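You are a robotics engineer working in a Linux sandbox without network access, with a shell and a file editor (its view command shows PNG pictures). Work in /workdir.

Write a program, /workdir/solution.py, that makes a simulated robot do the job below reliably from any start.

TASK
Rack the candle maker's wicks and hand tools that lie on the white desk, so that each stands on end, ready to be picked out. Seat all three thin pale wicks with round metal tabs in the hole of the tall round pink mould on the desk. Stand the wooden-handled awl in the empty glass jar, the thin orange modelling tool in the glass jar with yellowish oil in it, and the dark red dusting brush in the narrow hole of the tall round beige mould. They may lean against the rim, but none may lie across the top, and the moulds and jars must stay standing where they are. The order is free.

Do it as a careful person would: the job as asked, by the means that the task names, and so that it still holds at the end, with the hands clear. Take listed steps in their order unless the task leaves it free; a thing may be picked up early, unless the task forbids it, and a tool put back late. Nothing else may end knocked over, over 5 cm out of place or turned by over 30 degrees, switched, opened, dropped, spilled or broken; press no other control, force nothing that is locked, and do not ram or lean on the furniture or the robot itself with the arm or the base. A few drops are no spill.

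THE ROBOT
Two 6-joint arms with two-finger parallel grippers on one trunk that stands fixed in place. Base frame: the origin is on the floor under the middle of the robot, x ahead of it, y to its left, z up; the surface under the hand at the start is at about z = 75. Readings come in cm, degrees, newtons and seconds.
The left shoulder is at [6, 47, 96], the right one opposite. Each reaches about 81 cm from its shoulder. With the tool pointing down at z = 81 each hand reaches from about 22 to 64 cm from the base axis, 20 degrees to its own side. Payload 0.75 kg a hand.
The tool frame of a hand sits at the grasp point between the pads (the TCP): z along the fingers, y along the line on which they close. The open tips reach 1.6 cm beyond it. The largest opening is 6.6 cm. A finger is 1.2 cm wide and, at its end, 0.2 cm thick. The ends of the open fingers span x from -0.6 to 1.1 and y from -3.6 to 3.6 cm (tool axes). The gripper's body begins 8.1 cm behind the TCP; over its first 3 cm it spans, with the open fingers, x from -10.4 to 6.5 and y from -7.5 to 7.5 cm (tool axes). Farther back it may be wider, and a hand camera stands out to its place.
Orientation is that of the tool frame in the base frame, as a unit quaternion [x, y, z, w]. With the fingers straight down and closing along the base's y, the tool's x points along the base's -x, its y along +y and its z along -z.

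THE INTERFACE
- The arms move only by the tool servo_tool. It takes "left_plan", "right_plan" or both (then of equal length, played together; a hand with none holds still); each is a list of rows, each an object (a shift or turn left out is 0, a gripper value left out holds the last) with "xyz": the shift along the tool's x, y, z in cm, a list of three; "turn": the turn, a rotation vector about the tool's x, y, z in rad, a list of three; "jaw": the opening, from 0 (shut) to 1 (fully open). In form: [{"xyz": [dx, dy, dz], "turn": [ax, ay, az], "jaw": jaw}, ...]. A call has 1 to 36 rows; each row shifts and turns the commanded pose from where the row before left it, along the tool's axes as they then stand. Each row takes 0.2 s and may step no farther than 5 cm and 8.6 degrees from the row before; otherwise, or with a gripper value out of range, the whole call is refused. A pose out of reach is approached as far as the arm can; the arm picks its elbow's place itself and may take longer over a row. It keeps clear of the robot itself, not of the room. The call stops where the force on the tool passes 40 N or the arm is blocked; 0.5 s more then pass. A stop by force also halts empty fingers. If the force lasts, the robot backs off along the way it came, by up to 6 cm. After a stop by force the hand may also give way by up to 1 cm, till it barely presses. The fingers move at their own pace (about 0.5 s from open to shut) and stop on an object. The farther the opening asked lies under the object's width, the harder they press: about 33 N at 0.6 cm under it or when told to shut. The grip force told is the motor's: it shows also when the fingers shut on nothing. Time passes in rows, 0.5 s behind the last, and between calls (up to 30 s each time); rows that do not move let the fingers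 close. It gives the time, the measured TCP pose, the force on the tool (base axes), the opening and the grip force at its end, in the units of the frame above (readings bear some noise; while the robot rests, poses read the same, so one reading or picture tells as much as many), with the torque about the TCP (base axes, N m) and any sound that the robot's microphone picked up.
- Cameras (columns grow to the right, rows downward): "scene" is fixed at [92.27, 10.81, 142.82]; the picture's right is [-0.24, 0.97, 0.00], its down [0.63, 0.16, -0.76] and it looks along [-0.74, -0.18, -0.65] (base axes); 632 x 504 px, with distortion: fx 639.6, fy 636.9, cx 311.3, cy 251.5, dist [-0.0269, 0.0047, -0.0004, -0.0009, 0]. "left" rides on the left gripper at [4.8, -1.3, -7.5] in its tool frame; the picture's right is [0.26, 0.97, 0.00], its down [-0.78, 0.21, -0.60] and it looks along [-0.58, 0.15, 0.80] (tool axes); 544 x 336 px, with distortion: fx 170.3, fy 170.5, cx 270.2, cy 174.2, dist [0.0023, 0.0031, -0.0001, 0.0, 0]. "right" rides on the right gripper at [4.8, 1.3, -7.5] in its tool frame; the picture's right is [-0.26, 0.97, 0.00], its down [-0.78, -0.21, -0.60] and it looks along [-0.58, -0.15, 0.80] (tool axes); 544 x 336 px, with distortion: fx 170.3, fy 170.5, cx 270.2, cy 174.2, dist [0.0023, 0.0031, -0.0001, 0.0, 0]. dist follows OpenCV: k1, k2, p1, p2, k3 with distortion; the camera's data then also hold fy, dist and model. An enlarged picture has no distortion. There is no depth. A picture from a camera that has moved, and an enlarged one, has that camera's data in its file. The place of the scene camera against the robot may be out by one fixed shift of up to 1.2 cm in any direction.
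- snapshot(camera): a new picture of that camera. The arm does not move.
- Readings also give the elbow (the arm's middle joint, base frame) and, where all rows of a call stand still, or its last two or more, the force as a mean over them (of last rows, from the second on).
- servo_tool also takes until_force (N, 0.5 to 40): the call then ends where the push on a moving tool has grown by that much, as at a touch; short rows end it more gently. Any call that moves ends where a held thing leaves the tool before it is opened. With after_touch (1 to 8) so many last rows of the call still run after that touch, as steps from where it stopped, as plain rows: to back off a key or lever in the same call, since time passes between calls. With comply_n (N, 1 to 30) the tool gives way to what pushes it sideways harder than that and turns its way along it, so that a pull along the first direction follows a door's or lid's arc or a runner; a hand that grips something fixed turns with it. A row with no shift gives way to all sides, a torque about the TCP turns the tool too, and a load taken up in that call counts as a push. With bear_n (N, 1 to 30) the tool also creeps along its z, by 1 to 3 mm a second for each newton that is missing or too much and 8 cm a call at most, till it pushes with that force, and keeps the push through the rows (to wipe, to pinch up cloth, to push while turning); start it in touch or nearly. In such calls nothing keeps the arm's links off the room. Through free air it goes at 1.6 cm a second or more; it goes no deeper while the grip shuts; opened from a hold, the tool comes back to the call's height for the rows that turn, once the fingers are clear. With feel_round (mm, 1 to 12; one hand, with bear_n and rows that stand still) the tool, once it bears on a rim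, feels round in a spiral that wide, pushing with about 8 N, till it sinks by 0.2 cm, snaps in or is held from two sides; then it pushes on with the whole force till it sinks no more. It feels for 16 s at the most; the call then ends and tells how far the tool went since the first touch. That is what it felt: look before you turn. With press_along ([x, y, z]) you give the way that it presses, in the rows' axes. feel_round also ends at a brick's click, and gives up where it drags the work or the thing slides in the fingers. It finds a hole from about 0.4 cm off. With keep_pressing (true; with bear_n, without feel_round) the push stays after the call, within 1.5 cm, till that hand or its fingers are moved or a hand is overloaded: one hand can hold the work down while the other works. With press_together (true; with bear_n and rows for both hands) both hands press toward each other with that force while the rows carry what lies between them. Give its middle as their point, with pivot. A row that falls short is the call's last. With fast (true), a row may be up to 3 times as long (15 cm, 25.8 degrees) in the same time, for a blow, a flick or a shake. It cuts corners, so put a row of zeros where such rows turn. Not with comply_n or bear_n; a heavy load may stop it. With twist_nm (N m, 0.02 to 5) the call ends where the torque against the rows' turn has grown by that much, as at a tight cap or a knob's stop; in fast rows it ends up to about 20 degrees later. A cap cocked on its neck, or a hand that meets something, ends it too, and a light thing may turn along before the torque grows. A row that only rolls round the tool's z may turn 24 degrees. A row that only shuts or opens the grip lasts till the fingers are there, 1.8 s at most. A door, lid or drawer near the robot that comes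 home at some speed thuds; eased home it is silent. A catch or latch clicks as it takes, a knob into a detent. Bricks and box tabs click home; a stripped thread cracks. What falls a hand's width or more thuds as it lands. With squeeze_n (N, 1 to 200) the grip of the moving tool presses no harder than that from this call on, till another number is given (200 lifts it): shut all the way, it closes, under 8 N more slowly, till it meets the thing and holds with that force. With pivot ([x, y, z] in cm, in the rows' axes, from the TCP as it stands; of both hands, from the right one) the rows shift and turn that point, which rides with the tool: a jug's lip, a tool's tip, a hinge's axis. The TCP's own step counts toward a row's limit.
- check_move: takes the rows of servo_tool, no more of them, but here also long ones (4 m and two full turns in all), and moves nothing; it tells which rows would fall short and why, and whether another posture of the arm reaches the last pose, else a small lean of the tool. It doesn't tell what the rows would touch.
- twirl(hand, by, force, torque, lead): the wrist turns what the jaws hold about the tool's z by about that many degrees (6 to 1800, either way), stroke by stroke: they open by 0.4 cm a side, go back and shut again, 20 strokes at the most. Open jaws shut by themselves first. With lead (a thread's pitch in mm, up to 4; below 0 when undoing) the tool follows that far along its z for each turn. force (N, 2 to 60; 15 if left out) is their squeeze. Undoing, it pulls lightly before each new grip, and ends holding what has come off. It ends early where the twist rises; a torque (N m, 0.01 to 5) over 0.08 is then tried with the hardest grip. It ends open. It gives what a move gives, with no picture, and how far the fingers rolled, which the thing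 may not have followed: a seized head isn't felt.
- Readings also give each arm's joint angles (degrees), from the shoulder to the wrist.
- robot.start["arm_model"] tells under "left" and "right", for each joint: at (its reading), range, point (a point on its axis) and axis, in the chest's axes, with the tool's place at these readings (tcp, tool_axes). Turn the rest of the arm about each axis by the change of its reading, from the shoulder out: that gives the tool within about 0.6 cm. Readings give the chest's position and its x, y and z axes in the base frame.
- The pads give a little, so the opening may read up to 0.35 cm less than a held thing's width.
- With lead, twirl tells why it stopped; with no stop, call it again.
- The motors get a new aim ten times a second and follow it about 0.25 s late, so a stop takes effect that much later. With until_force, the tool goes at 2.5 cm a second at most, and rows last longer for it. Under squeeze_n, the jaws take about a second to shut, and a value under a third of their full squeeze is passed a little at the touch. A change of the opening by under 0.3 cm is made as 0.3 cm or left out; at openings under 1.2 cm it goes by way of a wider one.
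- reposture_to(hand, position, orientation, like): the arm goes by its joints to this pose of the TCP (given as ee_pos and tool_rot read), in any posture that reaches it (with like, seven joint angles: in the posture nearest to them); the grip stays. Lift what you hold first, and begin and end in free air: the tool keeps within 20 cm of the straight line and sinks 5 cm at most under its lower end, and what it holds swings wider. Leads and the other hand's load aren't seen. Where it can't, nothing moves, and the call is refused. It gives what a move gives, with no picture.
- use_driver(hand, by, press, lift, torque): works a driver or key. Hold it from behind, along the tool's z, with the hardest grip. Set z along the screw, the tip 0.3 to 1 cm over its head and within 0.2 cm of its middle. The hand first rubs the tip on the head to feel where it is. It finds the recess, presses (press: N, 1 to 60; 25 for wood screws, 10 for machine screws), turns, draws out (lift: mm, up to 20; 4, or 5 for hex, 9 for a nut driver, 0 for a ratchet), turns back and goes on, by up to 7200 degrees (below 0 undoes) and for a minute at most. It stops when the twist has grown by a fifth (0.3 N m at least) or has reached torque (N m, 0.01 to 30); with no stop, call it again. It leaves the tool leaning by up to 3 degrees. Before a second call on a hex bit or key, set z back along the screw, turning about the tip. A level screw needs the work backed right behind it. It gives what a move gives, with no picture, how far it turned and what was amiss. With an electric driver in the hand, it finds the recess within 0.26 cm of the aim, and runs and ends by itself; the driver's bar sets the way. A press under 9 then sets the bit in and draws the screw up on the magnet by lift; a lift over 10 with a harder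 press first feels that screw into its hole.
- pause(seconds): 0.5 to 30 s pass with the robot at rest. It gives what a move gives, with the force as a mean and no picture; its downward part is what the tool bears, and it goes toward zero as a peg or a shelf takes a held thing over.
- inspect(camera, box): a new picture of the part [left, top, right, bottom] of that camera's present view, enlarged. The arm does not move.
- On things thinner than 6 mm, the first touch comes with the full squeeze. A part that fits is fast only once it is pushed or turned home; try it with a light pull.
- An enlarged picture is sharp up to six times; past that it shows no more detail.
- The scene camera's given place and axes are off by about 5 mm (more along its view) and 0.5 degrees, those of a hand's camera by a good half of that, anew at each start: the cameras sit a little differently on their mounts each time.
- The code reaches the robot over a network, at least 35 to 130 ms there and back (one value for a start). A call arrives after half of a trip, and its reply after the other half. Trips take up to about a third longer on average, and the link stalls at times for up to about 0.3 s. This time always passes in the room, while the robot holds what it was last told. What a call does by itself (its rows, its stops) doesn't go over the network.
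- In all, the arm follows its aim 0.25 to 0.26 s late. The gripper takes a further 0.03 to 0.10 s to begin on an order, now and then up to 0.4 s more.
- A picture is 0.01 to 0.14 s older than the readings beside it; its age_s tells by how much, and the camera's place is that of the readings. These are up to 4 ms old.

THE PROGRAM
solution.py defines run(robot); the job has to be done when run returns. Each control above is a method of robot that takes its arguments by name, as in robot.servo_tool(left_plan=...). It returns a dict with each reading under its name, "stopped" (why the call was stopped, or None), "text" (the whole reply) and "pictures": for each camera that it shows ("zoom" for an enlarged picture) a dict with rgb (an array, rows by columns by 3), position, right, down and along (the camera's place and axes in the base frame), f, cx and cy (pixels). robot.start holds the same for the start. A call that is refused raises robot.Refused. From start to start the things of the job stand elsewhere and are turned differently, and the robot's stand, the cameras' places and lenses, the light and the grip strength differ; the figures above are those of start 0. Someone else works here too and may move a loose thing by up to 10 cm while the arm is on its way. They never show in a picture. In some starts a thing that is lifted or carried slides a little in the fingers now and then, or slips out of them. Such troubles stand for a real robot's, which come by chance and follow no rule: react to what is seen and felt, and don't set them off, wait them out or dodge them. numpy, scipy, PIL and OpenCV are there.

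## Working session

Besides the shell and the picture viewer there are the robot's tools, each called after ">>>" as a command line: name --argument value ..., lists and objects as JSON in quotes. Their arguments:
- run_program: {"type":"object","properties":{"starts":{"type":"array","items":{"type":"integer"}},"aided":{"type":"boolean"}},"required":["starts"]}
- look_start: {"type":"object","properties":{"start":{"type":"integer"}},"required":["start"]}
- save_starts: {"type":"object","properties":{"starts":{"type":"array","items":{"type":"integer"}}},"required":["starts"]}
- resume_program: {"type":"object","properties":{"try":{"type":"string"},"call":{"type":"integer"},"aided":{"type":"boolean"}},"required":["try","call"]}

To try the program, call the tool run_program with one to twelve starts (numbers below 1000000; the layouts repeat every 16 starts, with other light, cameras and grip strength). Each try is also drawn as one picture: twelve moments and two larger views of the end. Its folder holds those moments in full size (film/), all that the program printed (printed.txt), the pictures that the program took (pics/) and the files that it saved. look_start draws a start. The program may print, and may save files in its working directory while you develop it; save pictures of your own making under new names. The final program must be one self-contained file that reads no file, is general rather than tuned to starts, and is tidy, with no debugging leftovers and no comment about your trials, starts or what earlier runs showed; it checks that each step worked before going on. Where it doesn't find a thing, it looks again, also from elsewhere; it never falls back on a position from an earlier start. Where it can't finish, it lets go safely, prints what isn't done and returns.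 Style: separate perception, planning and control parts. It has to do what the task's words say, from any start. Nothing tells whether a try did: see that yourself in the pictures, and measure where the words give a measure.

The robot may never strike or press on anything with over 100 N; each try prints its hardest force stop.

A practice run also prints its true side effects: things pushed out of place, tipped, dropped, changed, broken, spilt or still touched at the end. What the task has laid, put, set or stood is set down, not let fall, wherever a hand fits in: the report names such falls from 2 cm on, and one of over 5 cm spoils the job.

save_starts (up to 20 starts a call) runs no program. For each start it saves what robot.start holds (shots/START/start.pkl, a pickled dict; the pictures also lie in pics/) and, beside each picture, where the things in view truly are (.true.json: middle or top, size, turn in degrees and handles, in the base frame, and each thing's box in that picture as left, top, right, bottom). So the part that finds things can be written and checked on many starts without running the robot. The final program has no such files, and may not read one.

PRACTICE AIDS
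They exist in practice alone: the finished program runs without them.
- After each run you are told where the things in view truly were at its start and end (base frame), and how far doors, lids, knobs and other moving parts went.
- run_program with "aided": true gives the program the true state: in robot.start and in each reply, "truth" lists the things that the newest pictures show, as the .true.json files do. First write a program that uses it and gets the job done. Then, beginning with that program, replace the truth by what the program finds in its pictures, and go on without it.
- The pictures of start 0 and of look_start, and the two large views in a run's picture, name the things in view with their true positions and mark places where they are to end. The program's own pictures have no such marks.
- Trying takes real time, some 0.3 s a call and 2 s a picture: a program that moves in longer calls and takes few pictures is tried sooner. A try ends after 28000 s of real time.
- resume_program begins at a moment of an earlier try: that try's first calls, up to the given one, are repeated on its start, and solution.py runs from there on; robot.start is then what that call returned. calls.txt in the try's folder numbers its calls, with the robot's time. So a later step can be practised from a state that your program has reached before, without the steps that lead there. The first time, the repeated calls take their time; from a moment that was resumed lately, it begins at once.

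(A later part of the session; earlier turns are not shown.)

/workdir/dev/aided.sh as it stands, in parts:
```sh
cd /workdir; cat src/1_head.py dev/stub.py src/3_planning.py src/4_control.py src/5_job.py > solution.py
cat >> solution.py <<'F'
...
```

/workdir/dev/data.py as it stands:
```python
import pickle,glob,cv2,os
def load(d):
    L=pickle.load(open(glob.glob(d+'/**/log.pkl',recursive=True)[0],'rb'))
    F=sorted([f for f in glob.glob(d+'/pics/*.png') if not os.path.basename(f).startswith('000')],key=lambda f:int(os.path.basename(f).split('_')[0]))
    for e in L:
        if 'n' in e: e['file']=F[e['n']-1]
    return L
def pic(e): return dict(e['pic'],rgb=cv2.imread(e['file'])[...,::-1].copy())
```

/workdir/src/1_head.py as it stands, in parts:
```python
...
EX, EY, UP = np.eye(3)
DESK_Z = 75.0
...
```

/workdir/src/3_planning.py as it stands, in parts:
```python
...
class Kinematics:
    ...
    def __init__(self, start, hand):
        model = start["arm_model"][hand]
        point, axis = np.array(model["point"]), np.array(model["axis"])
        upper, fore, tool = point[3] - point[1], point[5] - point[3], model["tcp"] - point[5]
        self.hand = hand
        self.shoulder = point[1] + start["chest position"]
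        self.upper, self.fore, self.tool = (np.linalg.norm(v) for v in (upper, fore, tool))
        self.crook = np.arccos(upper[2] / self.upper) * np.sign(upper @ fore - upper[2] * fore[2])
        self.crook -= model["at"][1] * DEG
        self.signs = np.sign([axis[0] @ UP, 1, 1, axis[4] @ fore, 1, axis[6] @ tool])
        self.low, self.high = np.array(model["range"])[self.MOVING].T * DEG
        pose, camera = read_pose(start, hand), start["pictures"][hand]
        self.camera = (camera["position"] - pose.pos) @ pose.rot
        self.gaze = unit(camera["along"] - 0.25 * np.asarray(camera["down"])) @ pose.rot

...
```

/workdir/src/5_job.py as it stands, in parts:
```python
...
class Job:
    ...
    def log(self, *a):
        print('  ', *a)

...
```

>>> run_program --starts '[2,6,7,8,9,10,11,12,13,14,15,16]' --aided true

```text
start 2: the program ran to its end; ended at 20 s after 40 calls; force stops 0; side effects: none; picture: runs/013_start2/film.png
truly, at the start (base frame, cm): tabbed wick middle [27.0, 20.0, 75.3], turned -90.0 degrees; tall pink tulip mould middle [52.3, 21.1, 78.0], turned 78.0 degrees; tabbed wick middle [37.0, 12.0, 75.4], turned -90.0 degrees; tabbed wick middle [27.0, 28.0, 75.3], turned -90.0 degrees; wooden awl middle [32.2, 3.8, 75.7], turned 133.0 degrees; empty candle jar middle [44.0, -1.0, 78.4], turned -90.0 degrees; orange modelling tool middle [44.2, -7.6, 75.5], turned -6.0 degrees; empty candle jar middle [54.2, 8.1, 78.4], turned -179.0 degrees; dusting brush middle [36.0, -34.2, 75.6], turned -111.0 degrees; tall rosebud mould middle [44.9, -20.0, 78.0], turned 107.0 degrees; warming plate cord middle [59.9, -24.0, 75.7]; warming plate middle [68.8, 26.3, 80.4], turned -88.0 degrees
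truly, at the end (base frame, cm): tabbed wick middle [27.0, 20.0, 75.3], turned -90.0 degrees; tall pink tulip mould middle [52.3, 21.1, 78.0], turned 78.0 degrees; tabbed wick middle [37.0, 12.0, 75.4], turned -90.0 degrees; tabbed wick middle [27.0, 28.0, 75.3], turned -90.0 degrees; wooden awl middle [32.2, 3.8, 75.7], turned 133.0 degrees; empty candle jar middle [44.0, -1.0, 78.4], turned -90.0 degrees; orange modelling tool middle [44.2, -7.6, 75.5], turned -6.0 degrees; empty candle jar middle [54.2, 8.1, 78.4], turned -179.0 degrees; dusting brush middle [36.0, -34.2, 75.6], turned -111.0 degrees; tall rosebud mould middle [44.9, -20.0, 78.0], turned 107.0 degrees; warming plate cord middle [59.9, -24.0, 75.7]
truly, parts that move: fan button slides from 0 (shut) to 2 (open) mm: -0 at the start, -0 to -0 on the way, -0 at the end; fan rotor turns from 0 (shut) to 360 (open) degrees: 0 at the start, 0 to 0 on the way, 0 at the end; dial turns from 0 (shut) to 355 (open) degrees: 0 at the start, 0 to 0 on the way, 0 at the end

start 6: the program ran to its end; ended at 20 s after 43 calls; force stops 0; side effects: none; picture: runs/013_start6/film.png
truly, at the start (base frame, cm): tabbed wick middle [27.0, 25.0, 75.3], turned -90.0 degrees; tall pink tulip mould middle [52.5, 28.8, 78.0], turned -105.0 degrees; tabbed wick middle [37.0, 17.0, 75.4], turned -90.0 degrees; tabbed wick middle [27.0, 33.0, 75.3], turned -90.0 degrees; wooden awl middle [28.9, 4.5, 75.7], turned 0.0 degrees; empty candle jar middle [52.3, 2.5, 78.4], turned -44.0 degrees; orange modelling tool middle [37.5, -9.2, 75.5], turned -82.0 degrees; empty candle jar middle [53.3, 14.4, 78.4], turned -76.0 degrees; dusting brush middle [35.2, -34.1, 75.6], turned -129.0 degrees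; tall rosebud mould middle [46.3, -10.0, 78.0], turned 129.0 degrees; warming plate middle [68.8, 31.3, 80.4], turned -88.0 degrees
truly, at the end (base frame, cm): tabbed wick middle [27.0, 25.0, 75.3], turned -90.0 degrees; tall pink tulip mould middle [52.5, 28.8, 78.0], turned -105.0 degrees; tabbed wick middle [37.0, 17.0, 75.4], turned -90.0 degrees; tabbed wick middle [27.0, 33.0, 75.3], turned -90.0 degrees; wooden awl middle [28.9, 4.5, 75.7], turned 0.0 degrees; empty candle jar middle [52.3, 2.5, 78.4], turned -44.0 degrees; orange modelling tool middle [37.5, -9.2, 75.5], turned -82.0 degrees; empty candle jar middle [53.3, 14.4, 78.4], turned -76.0 degrees; dusting brush middle [35.2, -34.1, 75.6], turned -129.0 degrees; tall rosebud mould middle [46.3, -10.0, 78.0], turned 129.0 degrees
truly, parts that move: fan button slides from 0 (shut) to 2 (open) mm: -0 at the start, -0 to -0 on the way, -0 at the end; fan rotor turns from 0 (shut) to 360 (open) degrees: 0 at the start, 0 to 0 on the way, 0 at the end; dial turns from 0 (shut) to 355 (open) degrees: 0 at the start, 0 to 0 on the way, 0 at the end

start 7: the program ran to its end; ended at 18 s after 42 calls; force stops 0; side effects: none; picture: runs/013_start7/film.png
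truly, at the start (base frame, cm): tabbed wick middle [27.0, 25.0, 75.3], turned -90.0 degrees; tall pink tulip mould middle [42.8, 28.1, 78.0], turned -115.0 degrees; tabbed wick middle [37.0, 17.0, 75.4], turned -90.0 degrees; tabbed wick middle [27.0, 33.0, 75.3], turned -90.0 degrees; wooden awl middle [24.6, -6.9, 75.7], turned -93.0 degrees; empty candle jar middle [44.0, 4.0, 78.4], turned -90.0 degrees; orange modelling tool middle [36.3, -10.9, 75.5], turned -85.0 degrees; empty candle jar middle [51.2, 13.6, 78.4], turned -160.0 degrees; dusting brush middle [41.4, -32.5, 75.6], turned -86.0 degrees; tall rosebud mould middle [47.6, -9.2, 78.0], turned -177.0 degrees; warming plate cord middle [59.9, -19.0, 75.7]
truly, at the end (base frame, cm): tabbed wick middle [27.0, 25.0, 75.3], turned -90.0 degrees; tall pink tulip mould middle [42.8, 28.1, 78.0], turned -115.0 degrees; tabbed wick middle [37.0, 17.0, 75.4], turned -90.0 degrees; tabbed wick middle [27.0, 33.0, 75.3], turned -90.0 degrees; wooden awl middle [24.6, -6.9, 75.7], turned -93.0 degrees; empty candle jar middle [44.0, 4.0, 78.4], turned -90.0 degrees; orange modelling tool middle [36.3, -10.9, 75.5], turned -85.0 degrees; empty candle jar middle [51.2, 13.6, 78.4], turned -160.0 degrees; dusting brush middle [41.4, -32.5, 75.6], turned -86.0 degrees; tall rosebud mould middle [47.6, -9.2, 78.0], turned -177.0 degrees
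truly, parts that move: fan button slides from 0 (shut) to 2 (open) mm: -0 at the start, -0 to -0 on the way, -0 at the end; fan rotor turns from 0 (shut) to 360 (open) degrees: 0 at the start, 0 to 0 on the way, 0 at the end; dial turns from 0 (shut) to 355 (open) degrees: 0 at the start, 0 to 0 on the way, 0 at the end

start 8: the program ran to its end; ended at 19 s after 41 calls; force stops 0; side effects: none; picture: runs/013_start8/film.png
truly, at the start (base frame, cm): tabbed wick middle [27.0, 25.0, 75.3], turned -90.0 degrees; tall pink tulip mould middle [47.5, 27.8, 78.0], turned -65.0 degrees; tabbed wick middle [37.0, 17.0, 75.4], turned -90.0 degrees; tabbed wick middle [27.0, 33.0, 75.3], turned -90.0 degrees; wooden awl middle [29.5, 6.6, 75.7], turned 162.0 degrees; empty candle jar middle [44.0, 4.0, 78.4], turned -90.0 degrees; orange modelling tool middle [32.1, -8.1, 75.5], turned -104.0 degrees; empty candle jar middle [52.3, 17.2, 78.4], turned 82.0 degrees; dusting brush middle [26.4, -9.3, 75.6], turned 98.0 degrees; tall rosebud mould middle [48.2, -12.0, 78.0], turned -117.0 degrees; warming plate cord middle [59.9, -19.0, 75.7]; warming plate middle [68.8, 31.3, 80.4], turned -88.0 degrees
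truly, at the end (base frame, cm): tabbed wick middle [27.0, 25.0, 75.3], turned -90.0 degrees; tall pink tulip mould middle [47.5, 27.8, 78.0], turned -65.0 degrees; tabbed wick middle [37.0, 17.0, 75.4], turned -90.0 degrees; tabbed wick middle [27.0, 33.0, 75.3], turned -90.0 degrees; wooden awl middle [29.5, 6.6, 75.7], turned 162.0 degrees; empty candle jar middle [44.0, 4.0, 78.4], turned -90.0 degrees; orange modelling tool middle [32.1, -8.1, 75.5], turned -104.0 degrees; empty candle jar middle [52.3, 17.2, 78.4], turned 82.0 degrees; dusting brush middle [26.4, -9.3, 75.6], turned 98.0 degrees; tall rosebud mould middle [48.2, -12.0, 78.0], turned -117.0 degrees
truly, parts that move: fan button slides from 0 (shut) to 2 (open) mm: -0 at the start, -0 to -0 on the way, -0 at the end; fan rotor turns from 0 (shut) to 360 (open) degrees: 0 at the start, 0 to 0 on the way, 0 at the end; dial turns from 0 (shut) to 355 (open) degrees: 0 at the start, 0 to 0 on the way, 0 at the end

start 9: the program ran to its end; ended at 19 s after 41 calls; force stops 0; side effects: none; picture: runs/013_start9/film.png
truly, at the start (base frame, cm): tabbed wick middle [27.0, 20.0, 75.3], turned -90.0 degrees; tall pink tulip mould middle [40.6, 23.8, 78.0], turned -111.0 degrees; tabbed wick middle [37.0, 12.0, 75.4], turned -90.0 degrees; tabbed wick middle [27.0, 28.0, 75.3], turned -90.0 degrees; wooden awl middle [28.8, 5.8, 75.7], turned -171.0 degrees; empty candle jar middle [44.0, -1.0, 78.4], turned -90.0 degrees; orange modelling tool middle [30.4, -8.0, 75.5], turned -173.0 degrees; empty candle jar middle [51.5, 12.1, 78.4], turned 102.0 degrees; dusting brush middle [35.3, -36.3, 75.6], turned -32.0 degrees; tall rosebud mould middle [50.1, -19.4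, 78.0], turned 167.0 degrees
truly, at the end (base frame, cm): tabbed wick middle [27.0, 20.0, 75.3], turned -90.0 degrees; tall pink tulip mould middle [40.6, 23.8, 78.0], turned -111.0 degrees; tabbed wick middle [37.0, 12.0, 75.4], turned -90.0 degrees; tabbed wick middle [27.0, 28.0, 75.3], turned -90.0 degrees; wooden awl middle [28.8, 5.8, 75.7], turned -171.0 degrees; empty candle jar middle [44.0, -1.0, 78.4], turned -90.0 degrees; orange modelling tool middle [30.4, -8.0, 75.5], turned -173.0 degrees; empty candle jar middle [51.5, 12.1, 78.4], turned 102.0 degrees; dusting brush middle [35.3, -36.3, 75.6], turned -32.0 degrees; tall rosebud mould middle [50.1, -19.4, 78.0], turned 167.0 degrees; small weighing cup middle [16.5, 67.5, 77.3], turned -90.0 degrees
truly, parts that move: fan button slides from 0 (shut) to 2 (open) mm: -0 at the start, -0 to -0 on the way, -0 at the end; fan rotor turns from 0 (shut) to 360 (open) degrees: 0 at the start, 0 to 0 on the way, 0 at the end; dial turns from 0 (shut) to 355 (open) degrees: 0 at the start, 0 to 0 on the way, 0 at the end

start 10: the program ran to its end; ended at 20 s after 42 calls; force stops 0; side effects: none; picture: runs/013_start10/film.png
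truly, at the start (base frame, cm): tabbed wick middle [27.0, 20.0, 75.3], turned -90.0 degrees; tall pink tulip mould middle [54.2, 23.5, 78.0], turned 104.0 degrees; tabbed wick middle [37.0, 12.0, 75.4], turned -90.0 degrees; tabbed wick middle [27.0, 28.0, 75.3], turned -90.0 degrees; wooden awl middle [26.1, -8.1, 75.7], turned -96.0 degrees; empty candle jar middle [44.0, -1.0, 78.4], turned -90.0 degrees; orange modelling tool middle [35.0, -0.3, 75.5], turned 77.0 degrees; empty candle jar middle [51.5, 13.7, 78.4], turned -111.0 degrees; dusting brush middle [40.3, -37.2, 75.6], turned -8.0 degrees; tall rosebud mould middle [52.1, -11.3, 78.0], turned -21.0 degrees; warming plate middle [68.8, 26.3, 80.4], turned -88.0 degrees
truly, at the end (base frame, cm): tabbed wick middle [27.0, 20.0, 75.3], turned -90.0 degrees; tall pink tulip mould middle [54.2, 23.5, 78.0], turned 104.0 degrees; tabbed wick middle [37.0, 12.0, 75.4], turned -90.0 degrees; tabbed wick middle [27.0, 28.0, 75.3], turned -90.0 degrees; wooden awl middle [26.1, -8.1, 75.7], turned -96.0 degrees; empty candle jar middle [44.0, -1.0, 78.4], turned -90.0 degrees; orange modelling tool middle [35.0, -0.3, 75.5], turned 77.0 degrees; empty candle jar middle [51.5, 13.7, 78.4], turned -111.0 degrees; dusting brush middle [40.3, -37.2, 75.6], turned -8.0 degrees; tall rosebud mould middle [52.1, -11.3, 78.0], turned -21.0 degrees; small weighing cup middle [16.5, 67.5, 77.3], turned -90.0 degrees
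truly, parts that move: fan button slides from 0 (shut) to 2 (open) mm: -0 at the start, -0 to -0 on the way, -0 at the end; fan rotor turns from 0 (shut) to 360 (open) degrees: 0 at the start, 0 to 0 on the way, 0 at the end; dial turns from 0 (shut) to 355 (open) degrees: 0 at the start, 0 to 0 on the way, 0 at the end; top drawer unit drawer slides from 0 (shut) to 535 (open) mm: 0 at the start, 0 to 0 on the way, 0 at the end

start 11: the program ran to its end; ended at 20 s after 42 calls; force stops 0; side effects: none; picture: runs/013_start11/film.png
truly, at the start (base frame, cm): tabbed wick middle [32.0, 25.0, 75.3], turned -90.0 degrees; tall pink tulip mould middle [54.6, 25.6, 78.0], turned 164.0 degrees; tabbed wick middle [42.0, 17.0, 75.4], turned -90.0 degrees; tabbed wick middle [32.0, 33.0, 75.3], turned -90.0 degrees; wooden awl middle [30.2, -4.2, 75.7], turned -105.0 degrees; empty candle jar middle [47.3, -6.6, 78.4], turned -13.0 degrees; orange modelling tool middle [49.6, 4.0, 75.5], turned 6.0 degrees; empty candle jar middle [50.0, 13.0, 78.4], turned -90.0 degrees; dusting brush middle [39.9, -18.9, 75.6], turned 9.0 degrees; tall rosebud mould middle [55.2, -18.8, 78.0], turned -132.0 degrees; warming plate cord middle [64.9, -19.0, 75.7]
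truly, at the end (base frame, cm): tabbed wick middle [32.0, 25.0, 75.3], turned -90.0 degrees; tall pink tulip mould middle [54.6, 25.6, 78.0], turned 164.0 degrees; tabbed wick middle [42.0, 17.0, 75.4], turned -90.0 degrees; tabbed wick middle [32.0, 33.0, 75.3], turned -90.0 degrees; wooden awl middle [30.2, -4.2, 75.7], turned -105.0 degrees; empty candle jar middle [47.3, -6.6, 78.4], turned -13.0 degrees; orange modelling tool middle [49.6, 4.0, 75.5], turned 6.0 degrees; empty candle jar middle [50.0, 13.0, 78.4], turned -90.0 degrees; dusting brush middle [39.9, -18.9, 75.6], turned 9.0 degrees; tall rosebud mould middle [55.2, -18.8, 78.0], turned -132.0 degrees
truly, parts that move: fan rotor turns from 0 (shut) to 360 (open) degrees: 0 at the start, 0 to 0 on the way, 0 at the end

start 12: the program ran to its end; ended at 19 s after 40 calls; force stops 0; side effects: none; picture: runs/013_start12/film.png
truly, at the start (base frame, cm): tabbed wick middle [27.0, 20.0, 75.3], turned -90.0 degrees; tall pink tulip mould middle [43.8, 21.1, 78.0], turned 163.0 degrees; tabbed wick middle [37.0, 12.0, 75.4], turned -90.0 degrees; tabbed wick middle [27.0, 28.0, 75.3], turned -90.0 degrees; wooden awl middle [35.7, 20.9, 75.7], turned 99.0 degrees; empty candle jar middle [49.4, -3.7, 78.4], turned 95.0 degrees; orange modelling tool middle [31.0, -3.8, 75.5], turned -147.0 degrees; empty candle jar middle [53.2, 16.9, 78.4], turned -174.0 degrees; dusting brush middle [39.5, -25.5, 75.6], turned 1.0 degrees; tall rosebud mould middle [43.7, -16.6, 78.0], turned 86.0 degrees; warming plate cord middle [59.9, -24.0, 75.7]; warming plate middle [68.8, 26.3, 80.4], turned -88.0 degrees
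truly, at the end (base frame, cm): tabbed wick middle [27.0, 20.0, 75.3], turned -90.0 degrees; tall pink tulip mould middle [43.8, 21.1, 78.0], turned 163.0 degrees; tabbed wick middle [37.0, 12.0, 75.4], turned -90.0 degrees; tabbed wick middle [27.0, 28.0, 75.3], turned -90.0 degrees; wooden awl middle [35.7, 20.9, 75.7], turned 99.0 degrees; empty candle jar middle [49.4, -3.7, 78.4], turned 95.0 degrees; orange modelling tool middle [31.0, -3.8, 75.5], turned -147.0 degrees; empty candle jar middle [53.2, 16.9, 78.4], turned -174.0 degrees; dusting brush middle [39.5, -25.5, 75.6], turned 1.0 degrees; tall rosebud mould middle [43.7, -16.6, 78.0], turned 86.0 degrees
truly, parts that move: fan rotor turns from 0 (shut) to 360 (open) degrees: 0 at the start, 0 to 0 on the way, 0 at the end; dial turns from 0 (shut) to 355 (open) degrees: 0 at the start, 0 to 0 on the way, 0 at the end

start 13: the program ran to its end; ended at 18 s after 40 calls; force stops 0; side effects: none; picture: runs/013_start13/film.png
truly, at the start (base frame, cm): tabbed wick middle [27.0, 20.0, 75.3], turned -90.0 degrees; tall pink tulip mould middle [41.9, 22.3, 78.0], turned 168.0 degrees; tabbed wick middle [37.0, 12.0, 75.4], turned -90.0 degrees; tabbed wick middle [27.0, 28.0, 75.3], turned -90.0 degrees; wooden awl middle [28.8, 4.8, 75.7], turned 39.0 degrees; empty candle jar middle [51.4, -1.3, 78.4], turned 7.0 degrees; orange modelling tool middle [33.1, -11.1, 75.5], turned -73.0 degrees; empty candle jar middle [53.2, 9.5, 78.4], turned 85.0 degrees; dusting brush middle [44.6, -28.2, 75.6], turned 38.0 degrees; tall rosebud mould middle [47.6, -16.9, 78.0], turned -92.0 degrees; warming plate cord middle [59.9, -24.0, 75.7]; warming plate middle [68.8, 26.3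, 80.4], turned -88.0 degrees
truly, at the end (base frame, cm): tabbed wick middle [27.0, 20.0, 75.3], turned -90.0 degrees; tall pink tulip mould middle [41.9, 22.3, 78.0], turned 168.0 degrees; tabbed wick middle [37.0, 12.0, 75.4], turned -90.0 degrees; tabbed wick middle [27.0, 28.0, 75.3], turned -90.0 degrees; wooden awl middle [28.8, 4.8, 75.7], turned 39.0 degrees; empty candle jar middle [51.4, -1.3, 78.4], turned 7.0 degrees; orange modelling tool middle [33.1, -11.1, 75.5], turned -73.0 degrees; empty candle jar middle [53.2, 9.5, 78.4], turned 85.0 degrees; dusting brush middle [44.6, -28.2, 75.6], turned 38.0 degrees; tall rosebud mould middle [47.6, -16.9, 78.0], turned -92.0 degrees; small weighing cup middle [16.5, 67.5, 77.3], turned -90.0 degrees
truly, parts that move: fan button slides from 0 (shut) to 2 (open) mm: -0 at the start, -0 to -0 on the way, -0 at the end; fan rotor turns from 0 (shut) to 360 (open) degrees: 0 at the start, 0 to 0 on the way, 0 at the end

start 14: the program ran to its end; ended at 21 s after 40 calls; force stops 0; side effects: none; picture: runs/013_start14/film.png
truly, at the start (base frame, cm): tabbed wick middle [32.0, 20.0, 75.3], turned -90.0 degrees; tall pink tulip mould middle [52.8, 23.4, 78.0], turned 14.0 degrees; tabbed wick middle [42.0, 12.0, 75.4], turned -90.0 degrees; tabbed wick middle [32.0, 28.0, 75.3], turned -90.0 degrees; wooden awl middle [31.6, 9.7, 75.7], turned 72.0 degrees; empty candle jar middle [49.0, -4.4, 78.4], turned 74.0 degrees; orange modelling tool middle [36.3, -5.4, 75.5], turned -147.0 degrees; empty candle jar middle [56.7, 8.9, 78.4], turned -75.0 degrees; dusting brush middle [32.8, -22.5, 75.6], turned 38.0 degrees; tall rosebud mould middle [54.4, -15.4, 78.0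], turned 87.0 degrees; warming plate middle [73.8, 26.3, 80.4], turned -88.0 degrees; warming plate cord middle [64.9, -24.0, 75.7]
truly, at the end (base frame, cm): tabbed wick middle [32.0, 20.0, 75.3], turned -90.0 degrees; tall pink tulip mould middle [52.8, 23.4, 78.0], turned 14.0 degrees; tabbed wick middle [42.0, 12.0, 75.4], turned -90.0 degrees; tabbed wick middle [32.0, 28.0, 75.3], turned -90.0 degrees; wooden awl middle [31.6, 9.7, 75.7], turned 72.0 degrees; empty candle jar middle [49.0, -4.4, 78.4], turned 74.0 degrees; orange modelling tool middle [36.3, -5.4, 75.5], turned -147.0 degrees; empty candle jar middle [56.7, 8.9, 78.4], turned -75.0 degrees; dusting brush middle [32.8, -22.5, 75.6], turned 38.0 degrees; tall rosebud mould middle [54.4, -15.4, 78.0], turned 87.0 degrees
truly, parts that move: fan rotor turns from 0 (shut) to 360 (open) degrees: 0 at the start, 0 to 0 on the way, 0 at the end

start 15: the program ran to its end; ended at 18 s after 41 calls; force stops 0; side effects: none; picture: runs/013_start15/film.png
truly, at the start (base frame, cm): tabbed wick middle [27.0, 20.0, 75.3], turned -90.0 degrees; tall pink tulip mould middle [49.0, 23.5, 78.0], turned 70.0 degrees; tabbed wick middle [37.0, 12.0, 75.4], turned -90.0 degrees; tabbed wick middle [27.0, 28.0, 75.3], turned -90.0 degrees; wooden awl middle [26.5, 2.6, 75.7], turned -98.0 degrees; empty candle jar middle [54.2, 1.9, 78.4], turned -90.0 degrees; orange modelling tool middle [44.8, -7.7, 75.5], turned -7.0 degrees; empty candle jar middle [54.3, 11.8, 78.4], turned -82.0 degrees; dusting brush middle [37.1, -35.9, 75.6], turned -70.0 degrees; tall rosebud mould middle [50.1, -15.1, 78.0], turned 106.0 degrees; warming plate cord middle [59.9, -24.0, 75.7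]
truly, at the end (base frame, cm): tabbed wick middle [27.0, 20.0, 75.3], turned -90.0 degrees; tall pink tulip mould middle [49.0, 23.5, 78.0], turned 70.0 degrees; tabbed wick middle [37.0, 12.0, 75.4], turned -90.0 degrees; tabbed wick middle [27.0, 28.0, 75.3], turned -90.0 degrees; wooden awl middle [26.5, 2.6, 75.7], turned -98.0 degrees; empty candle jar middle [54.2, 1.9, 78.4], turned -90.0 degrees; orange modelling tool middle [44.8, -7.7, 75.5], turned -7.0 degrees; empty candle jar middle [54.3, 11.8, 78.4], turned -82.0 degrees; dusting brush middle [37.1, -35.9, 75.6], turned -70.0 degrees; tall rosebud mould middle [50.1, -15.1, 78.0], turned 106.0 degrees
truly, parts that move: fan button slides from 0 (shut) to 2 (open) mm: -0 at the start, -0 to -0 on the way, -0 at the end; fan rotor turns from 0 (shut) to 360 (open) degrees: 0 at the start, 0 to 0 on the way, 0 at the end; dial turns from 0 (shut) to 355 (open) degrees: 0 at the start, 0 to 0 on the way, 0 at the end

start 16: the program ran to its end; ended at 22 s after 40 calls; force stops 0; side effects: none; picture: runs/013_start16/film.png
truly, at the start (base frame, cm): tabbed wick middle [27.0, 20.0, 75.3], turned -90.0 degrees; tall pink tulip mould middle [41.8, 21.4, 78.0], turned -148.0 degrees; tabbed wick middle [37.0, 12.0, 75.4], turned -90.0 degrees; tabbed wick middle [27.0, 28.0, 75.3], turned -90.0 degrees; wooden awl middle [24.3, 5.0, 75.7], turned -96.0 degrees; empty candle jar middle [50.3, -5.6, 78.4], turned -169.0 degrees; orange modelling tool middle [34.2, -11.8, 75.5], turned -89.0 degrees; empty candle jar middle [49.4, 7.4, 78.4], turned -178.0 degrees; dusting brush middle [24.8, -21.8, 75.6], turned -86.0 degrees; tall rosebud mould middle [46.7, -23.8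, 78.0], turned 87.0 degrees; warming plate cord middle [59.9, -24.0, 75.7]; warming plate middle [68.8, 26.3, 80.4], turned -88.0 degrees
truly, at the end (base frame, cm): tabbed wick middle [27.0, 20.0, 75.3], turned -90.0 degrees; tall pink tulip mould middle [41.8, 21.4, 78.0], turned -148.0 degrees; tabbed wick middle [37.0, 12.0, 75.4], turned -90.0 degrees; tabbed wick middle [27.0, 28.0, 75.3], turned -90.0 degrees; wooden awl middle [24.3, 5.0, 75.7], turned -96.0 degrees; empty candle jar middle [50.3, -5.6, 78.4], turned -169.0 degrees; orange modelling tool middle [34.2, -11.8, 75.5], turned -89.0 degrees; empty candle jar middle [49.4, 7.4, 78.4], turned -178.0 degrees; dusting brush middle [24.8, -21.8, 75.6], turned -86.0 degrees; tall rosebud mould middle [46.7, -23.8, 78.0], turned 87.0 degrees
truly, parts that move: fan rotor turns from 0 (shut) to 360 (open) degrees: 0 at the start, 0 to 0 on the way, 0 at the end; dial turns from 0 (shut) to 355 (open) degrees: 0 at the start, 0 to 0 on the way, 0 at the end
```

```bash
cd /workdir; cat > src/2_perception.py <<'E'
# ======================================================================================
# Perception
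# ======================================================================================

PLAN_DETAIL = 14.0          # pixels per cm in a plan of the desk


class View:
    """A picture and the pinhole camera that took it. Where it shows nothing, it is black."""

    def __init__(self, rgb, place, matrix):
        self.rgb, self.place, self.matrix = rgb, np.array(place, float), matrix

    @classmethod
    def of(cls, picture):
        lens = np.array([[picture["f"], 0, picture["cx"]], [0, picture["f"], picture["cy"]], [0, 0, 1]])
        axes = np.array([picture["right"], picture["down"], picture["along"]])
        return cls(np.asarray(picture["rgb"], np.float32), picture["position"], lens @ axes)

    @property
    def size(self):
        return np.array(self.rgb.shape[1::-1])

    def project(self, points):
        rays = (points - self.place) @ self.matrix.T
        return rays[..., :2] / np.maximum(rays[..., 2:], 0.5)

    def cast(self, pixels, z):
        """Where the rays through the pixels reach the height z."""
        rays = np.insert(np.asarray(pixels, float), 2, 1, axis=-1) @ np.linalg.inv(self.matrix).T
        return self.place + rays * (z - self.place[2]) / rays[..., 2:]


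def plan_view(tiles, low, high):
    """Joins pictures from one place into the view of a camera there that looks straight down at the
    part of the desk between the corners low and high."""
    place = tiles[0].place
    f = PLAN_DETAIL * (place[2] - DESK_Z)
    row, column = PLAN_DETAIL * (place[:2] - low)
    matrix = np.array([[f, 0, column], [0, f, row], [0, 0, 1]]) @ np.array([EY, EX, -UP])
    size = tuple(int(n) for n in PLAN_DETAIL * np.subtract(high, low)[::-1])
    total = 0
    for tile in tiles:
        across, down = (np.clip(np.minimum(np.arange(n), np.arange(n)[::-1]) - 3, 0, 40) for n in tile.size)
        weight = np.outer(down, across).astype(np.float32)
        total = total + cv2.warpPerspective(np.dstack([tile.rgb * weight[..., None], weight]),
                                            matrix @ np.linalg.inv(tile.matrix), size)
    return View(total[..., :3] / np.maximum(total[..., 3:], 1e-3), place, matrix)


E
cat > dev/lib.py <<'E'
import sys,time,glob;sys.path.insert(0,'/workdir/dev')
from data import *
exec(compile(''.join(open('/workdir/'+f).read() for f in ['src/1_head.py','dev/truth.py','src/2_perception.py','src/3_planning.py','src/4_control.py']),'all','exec'))
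def sheet(ims,cols,out,w=None):
    ims=[np.clip(i,0,255).astype(np.uint8) for i in ims];ims=[np.dstack([i]*3) if i.ndim==2 else i for i in ims]
    if w: ims=[cv2.resize(i,(w,i.shape[0]*w//i.shape[1]),interpolation=cv2.INTER_AREA) for i in ims]
    H=max(i.shape[0] for i in ims);W=max(i.shape[1] for i in ims);R=-(-len(ims)//cols);o=np.zeros((R*H,cols*W,3),np.uint8)
    for k,i in enumerate(ims): o[k//cols*H:k//cols*H+i.shape[0],k%cols*W:k%cols*W+i.shape[1]]=i
    cv2.imwrite(out,o[...,::-1])
def label(im,t,y=22,s=0.7):
    im=np.ascontiguousarray(np.clip(im,0,255).astype(np.uint8));cv2.putText(im,str(t),(4,y),0,s,(255,0,0),2);return im
E
sed -n '1,/^class Rec/p' dev/stub.py | head -n -1 > dev/truth.py
cat > tmp/t.py <<'E'
import sys;sys.path.insert(0,'dev')
from lib import *
R=['009_start0','010_start1','013_start2','009_start3','010_start4','010_start5']+['013_start%d'%i for i in range(6,17)]
ims=[]
for r in R:
    L=load('runs/'+r);T=[View.of(pic(e)) for e in L if e['tag']=='tile6']
    t=time.time();v=plan_view(T,(17,-52),(67,48));print(r,len(T),v.place,round(time.time()-t,2))
    ims.append(label(v.rgb,r,50,2))
sheet(ims,3,'tmp/a.png',660)
E
python tmp/t.py
```

```text
009_start0 10 [ 92.27  10.81 142.82] 0.12
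010_start1 12 [ 83.48 -55.96 189.65] 0.13
013_start2 10 [ 63.67  50.19 147.55] 0.1
009_start3 10 [ 55.89  66.6  134.67] 0.1
010_start4 11 [ 78.12  30.1  153.58] 0.11
010_start5 12 [ 39.24  65.3  152.15] 0.12
013_start6 13 [ 80.92  43.72 146.2 ] 0.12
013_start7 12 [ 72.09 -57.3  147.5 ] 0.11
013_start8 11 [ 97.31  26.7  185.85] 0.1
013_start9 11 [ 94.45 -35.94 141.04] 0.1
013_start10 12 [ 46.53 -77.81 138.01] 0.1
013_start11 12 [ 90.92   1.24 157.61] 0.09
013_start12 10 [ 90.85  -9.76 146.79] 0.08
013_start13 10 [103.15 -53.08 176.  ] 0.08
013_start14 10 [-18.6   42.68 135.11] 0.08
013_start15 11 [ 67.87  52.97 141.58] 0.09
013_start16 10 [ 82.04  21.45 151.21] 0.08
```

View /workdir/tmp/a.png

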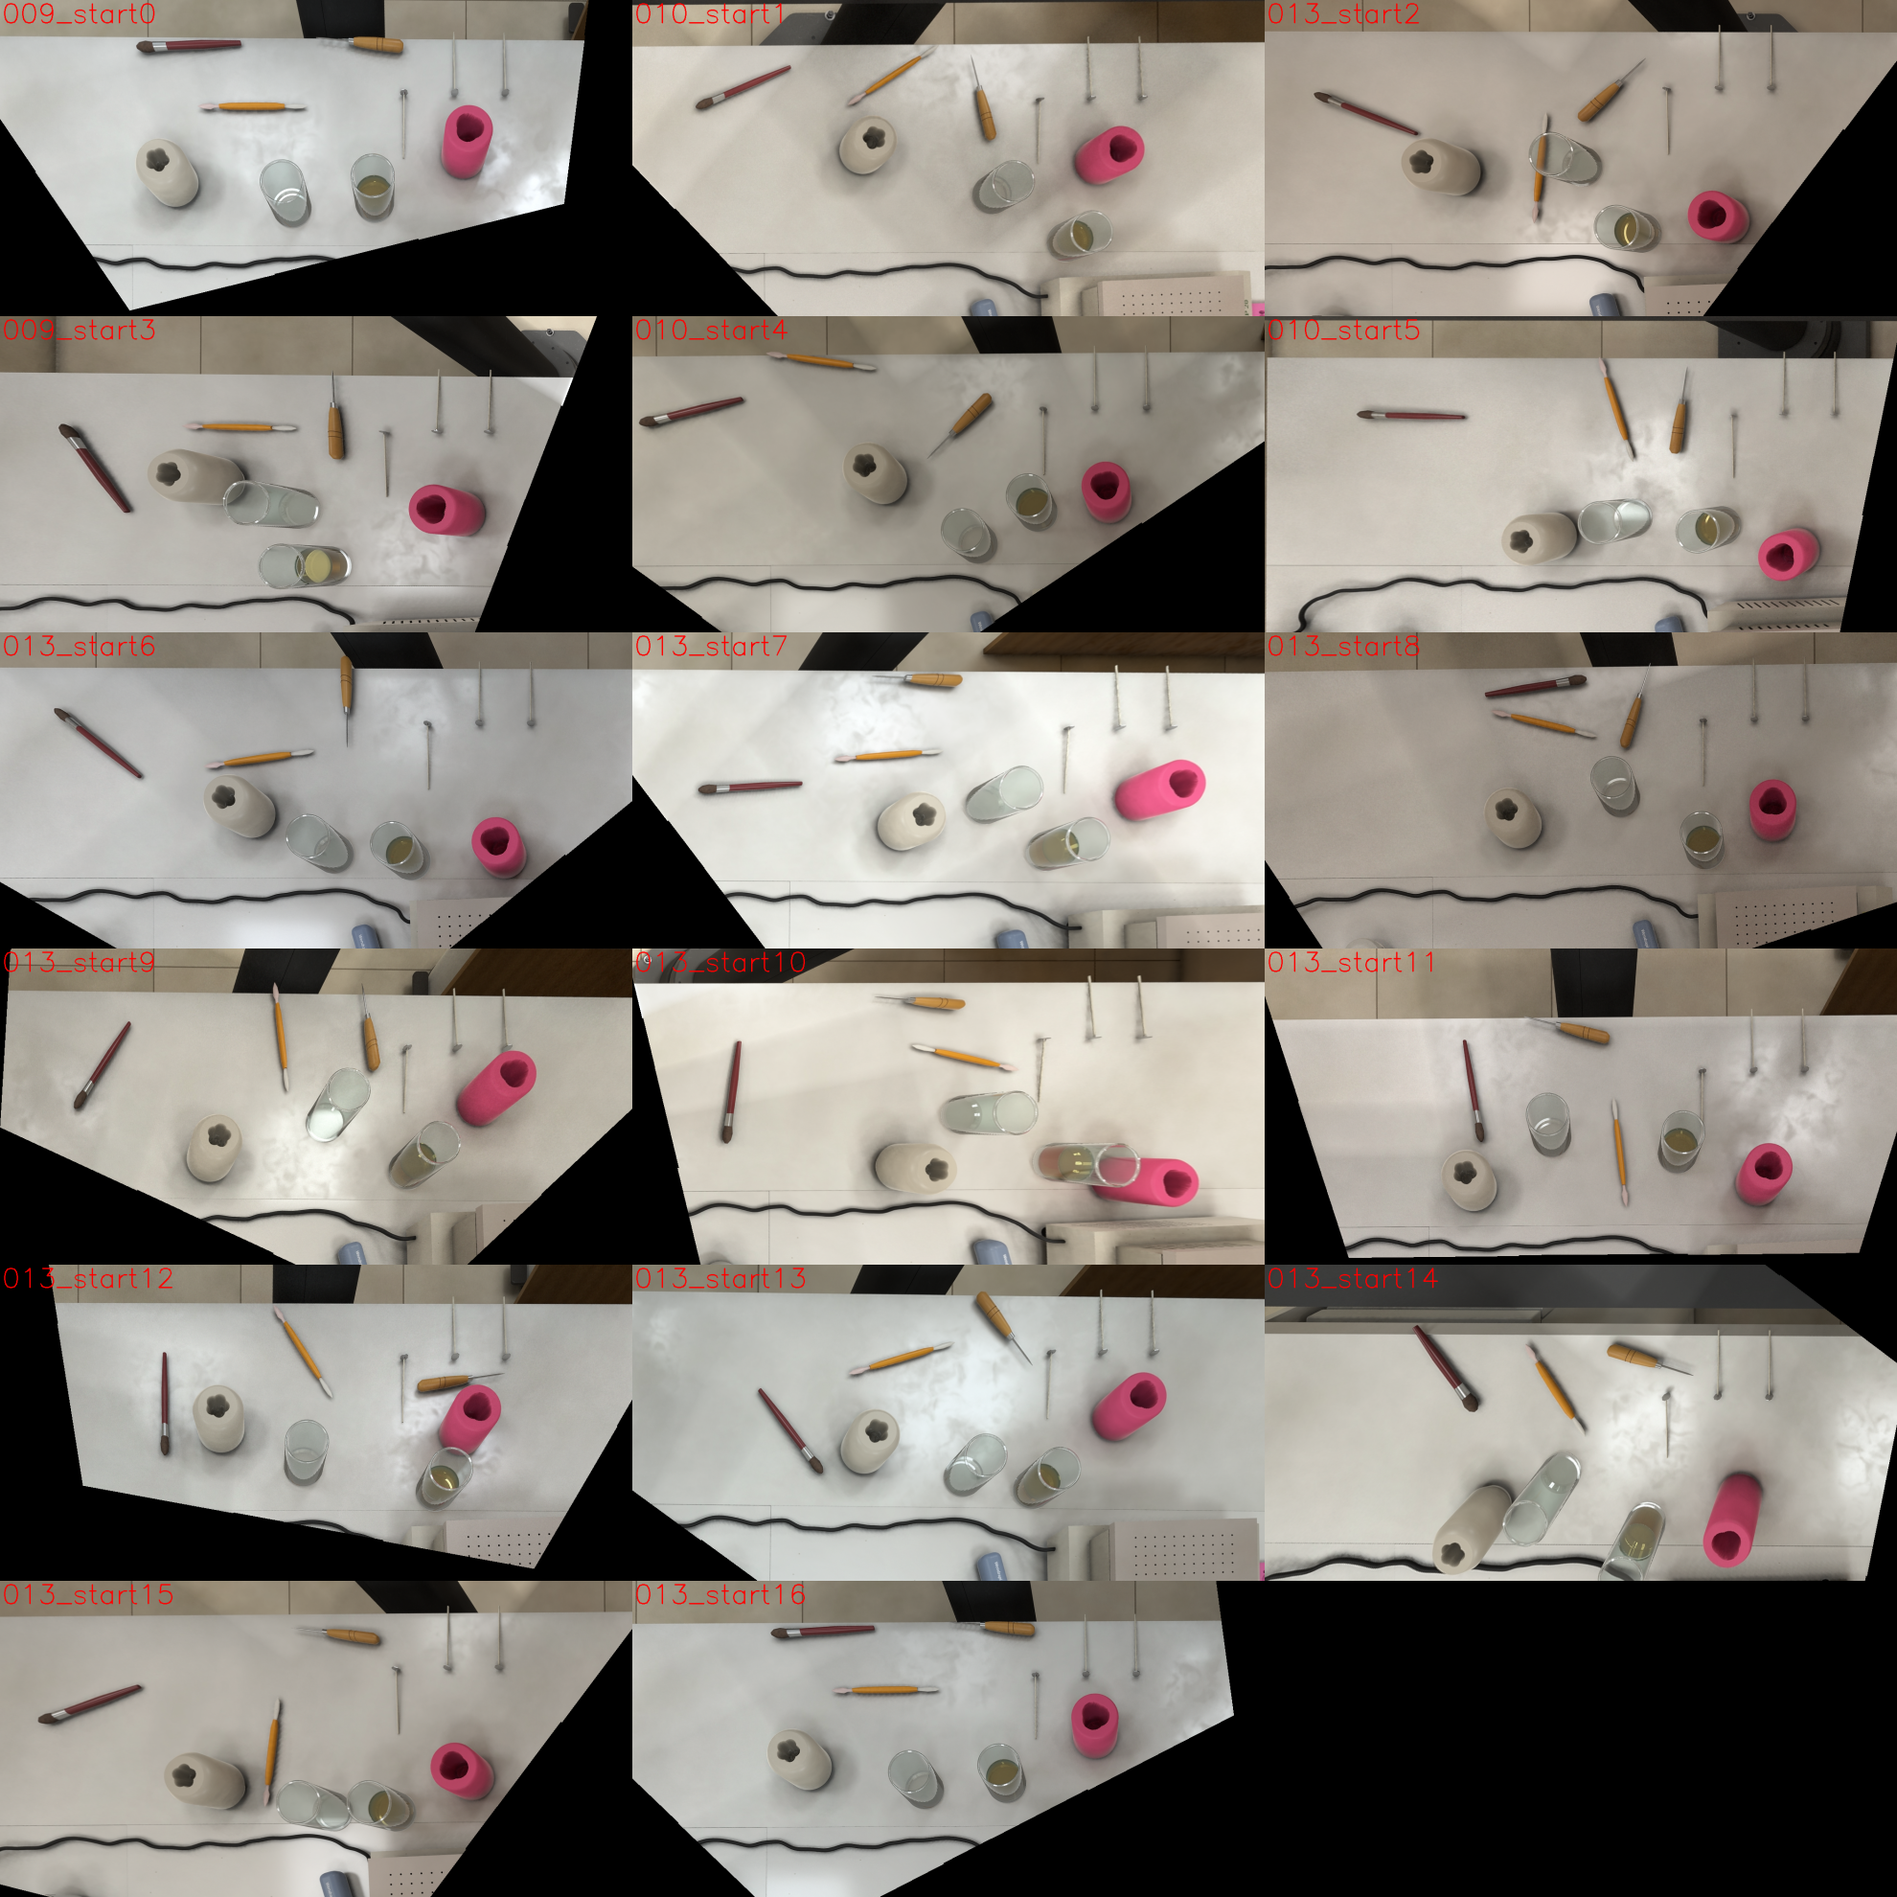

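```bash
cd /workdir; cat > tmp/t.py <<'E'
import sys;sys.path.insert(0,'dev')
from lib import *
R=['009_start0','010_start1','013_start8','013_start10','013_start11']
ims=[]
for r in R:
    L=load('runs/'+r);T=[View.of(pic(e)) for e in L if e['tag']=='tile6']
    v=plan_view(T,(20,-8),(52,34))
    g=np.log(cv2.GaussianBlur(v.rgb,(0,0),1.0)+8);g-=np.median(g.reshape(-1,3),0)
    ims+=[label(v.rgb,r),128+400*(g[...,0]-g[...,1]),128+800*((g[...,0]+g[...,1])/2-g[...,2])]
sheet(ims,3,'tmp/a.png',520)
E
python tmp/t.py
```

```text
(no output)
```

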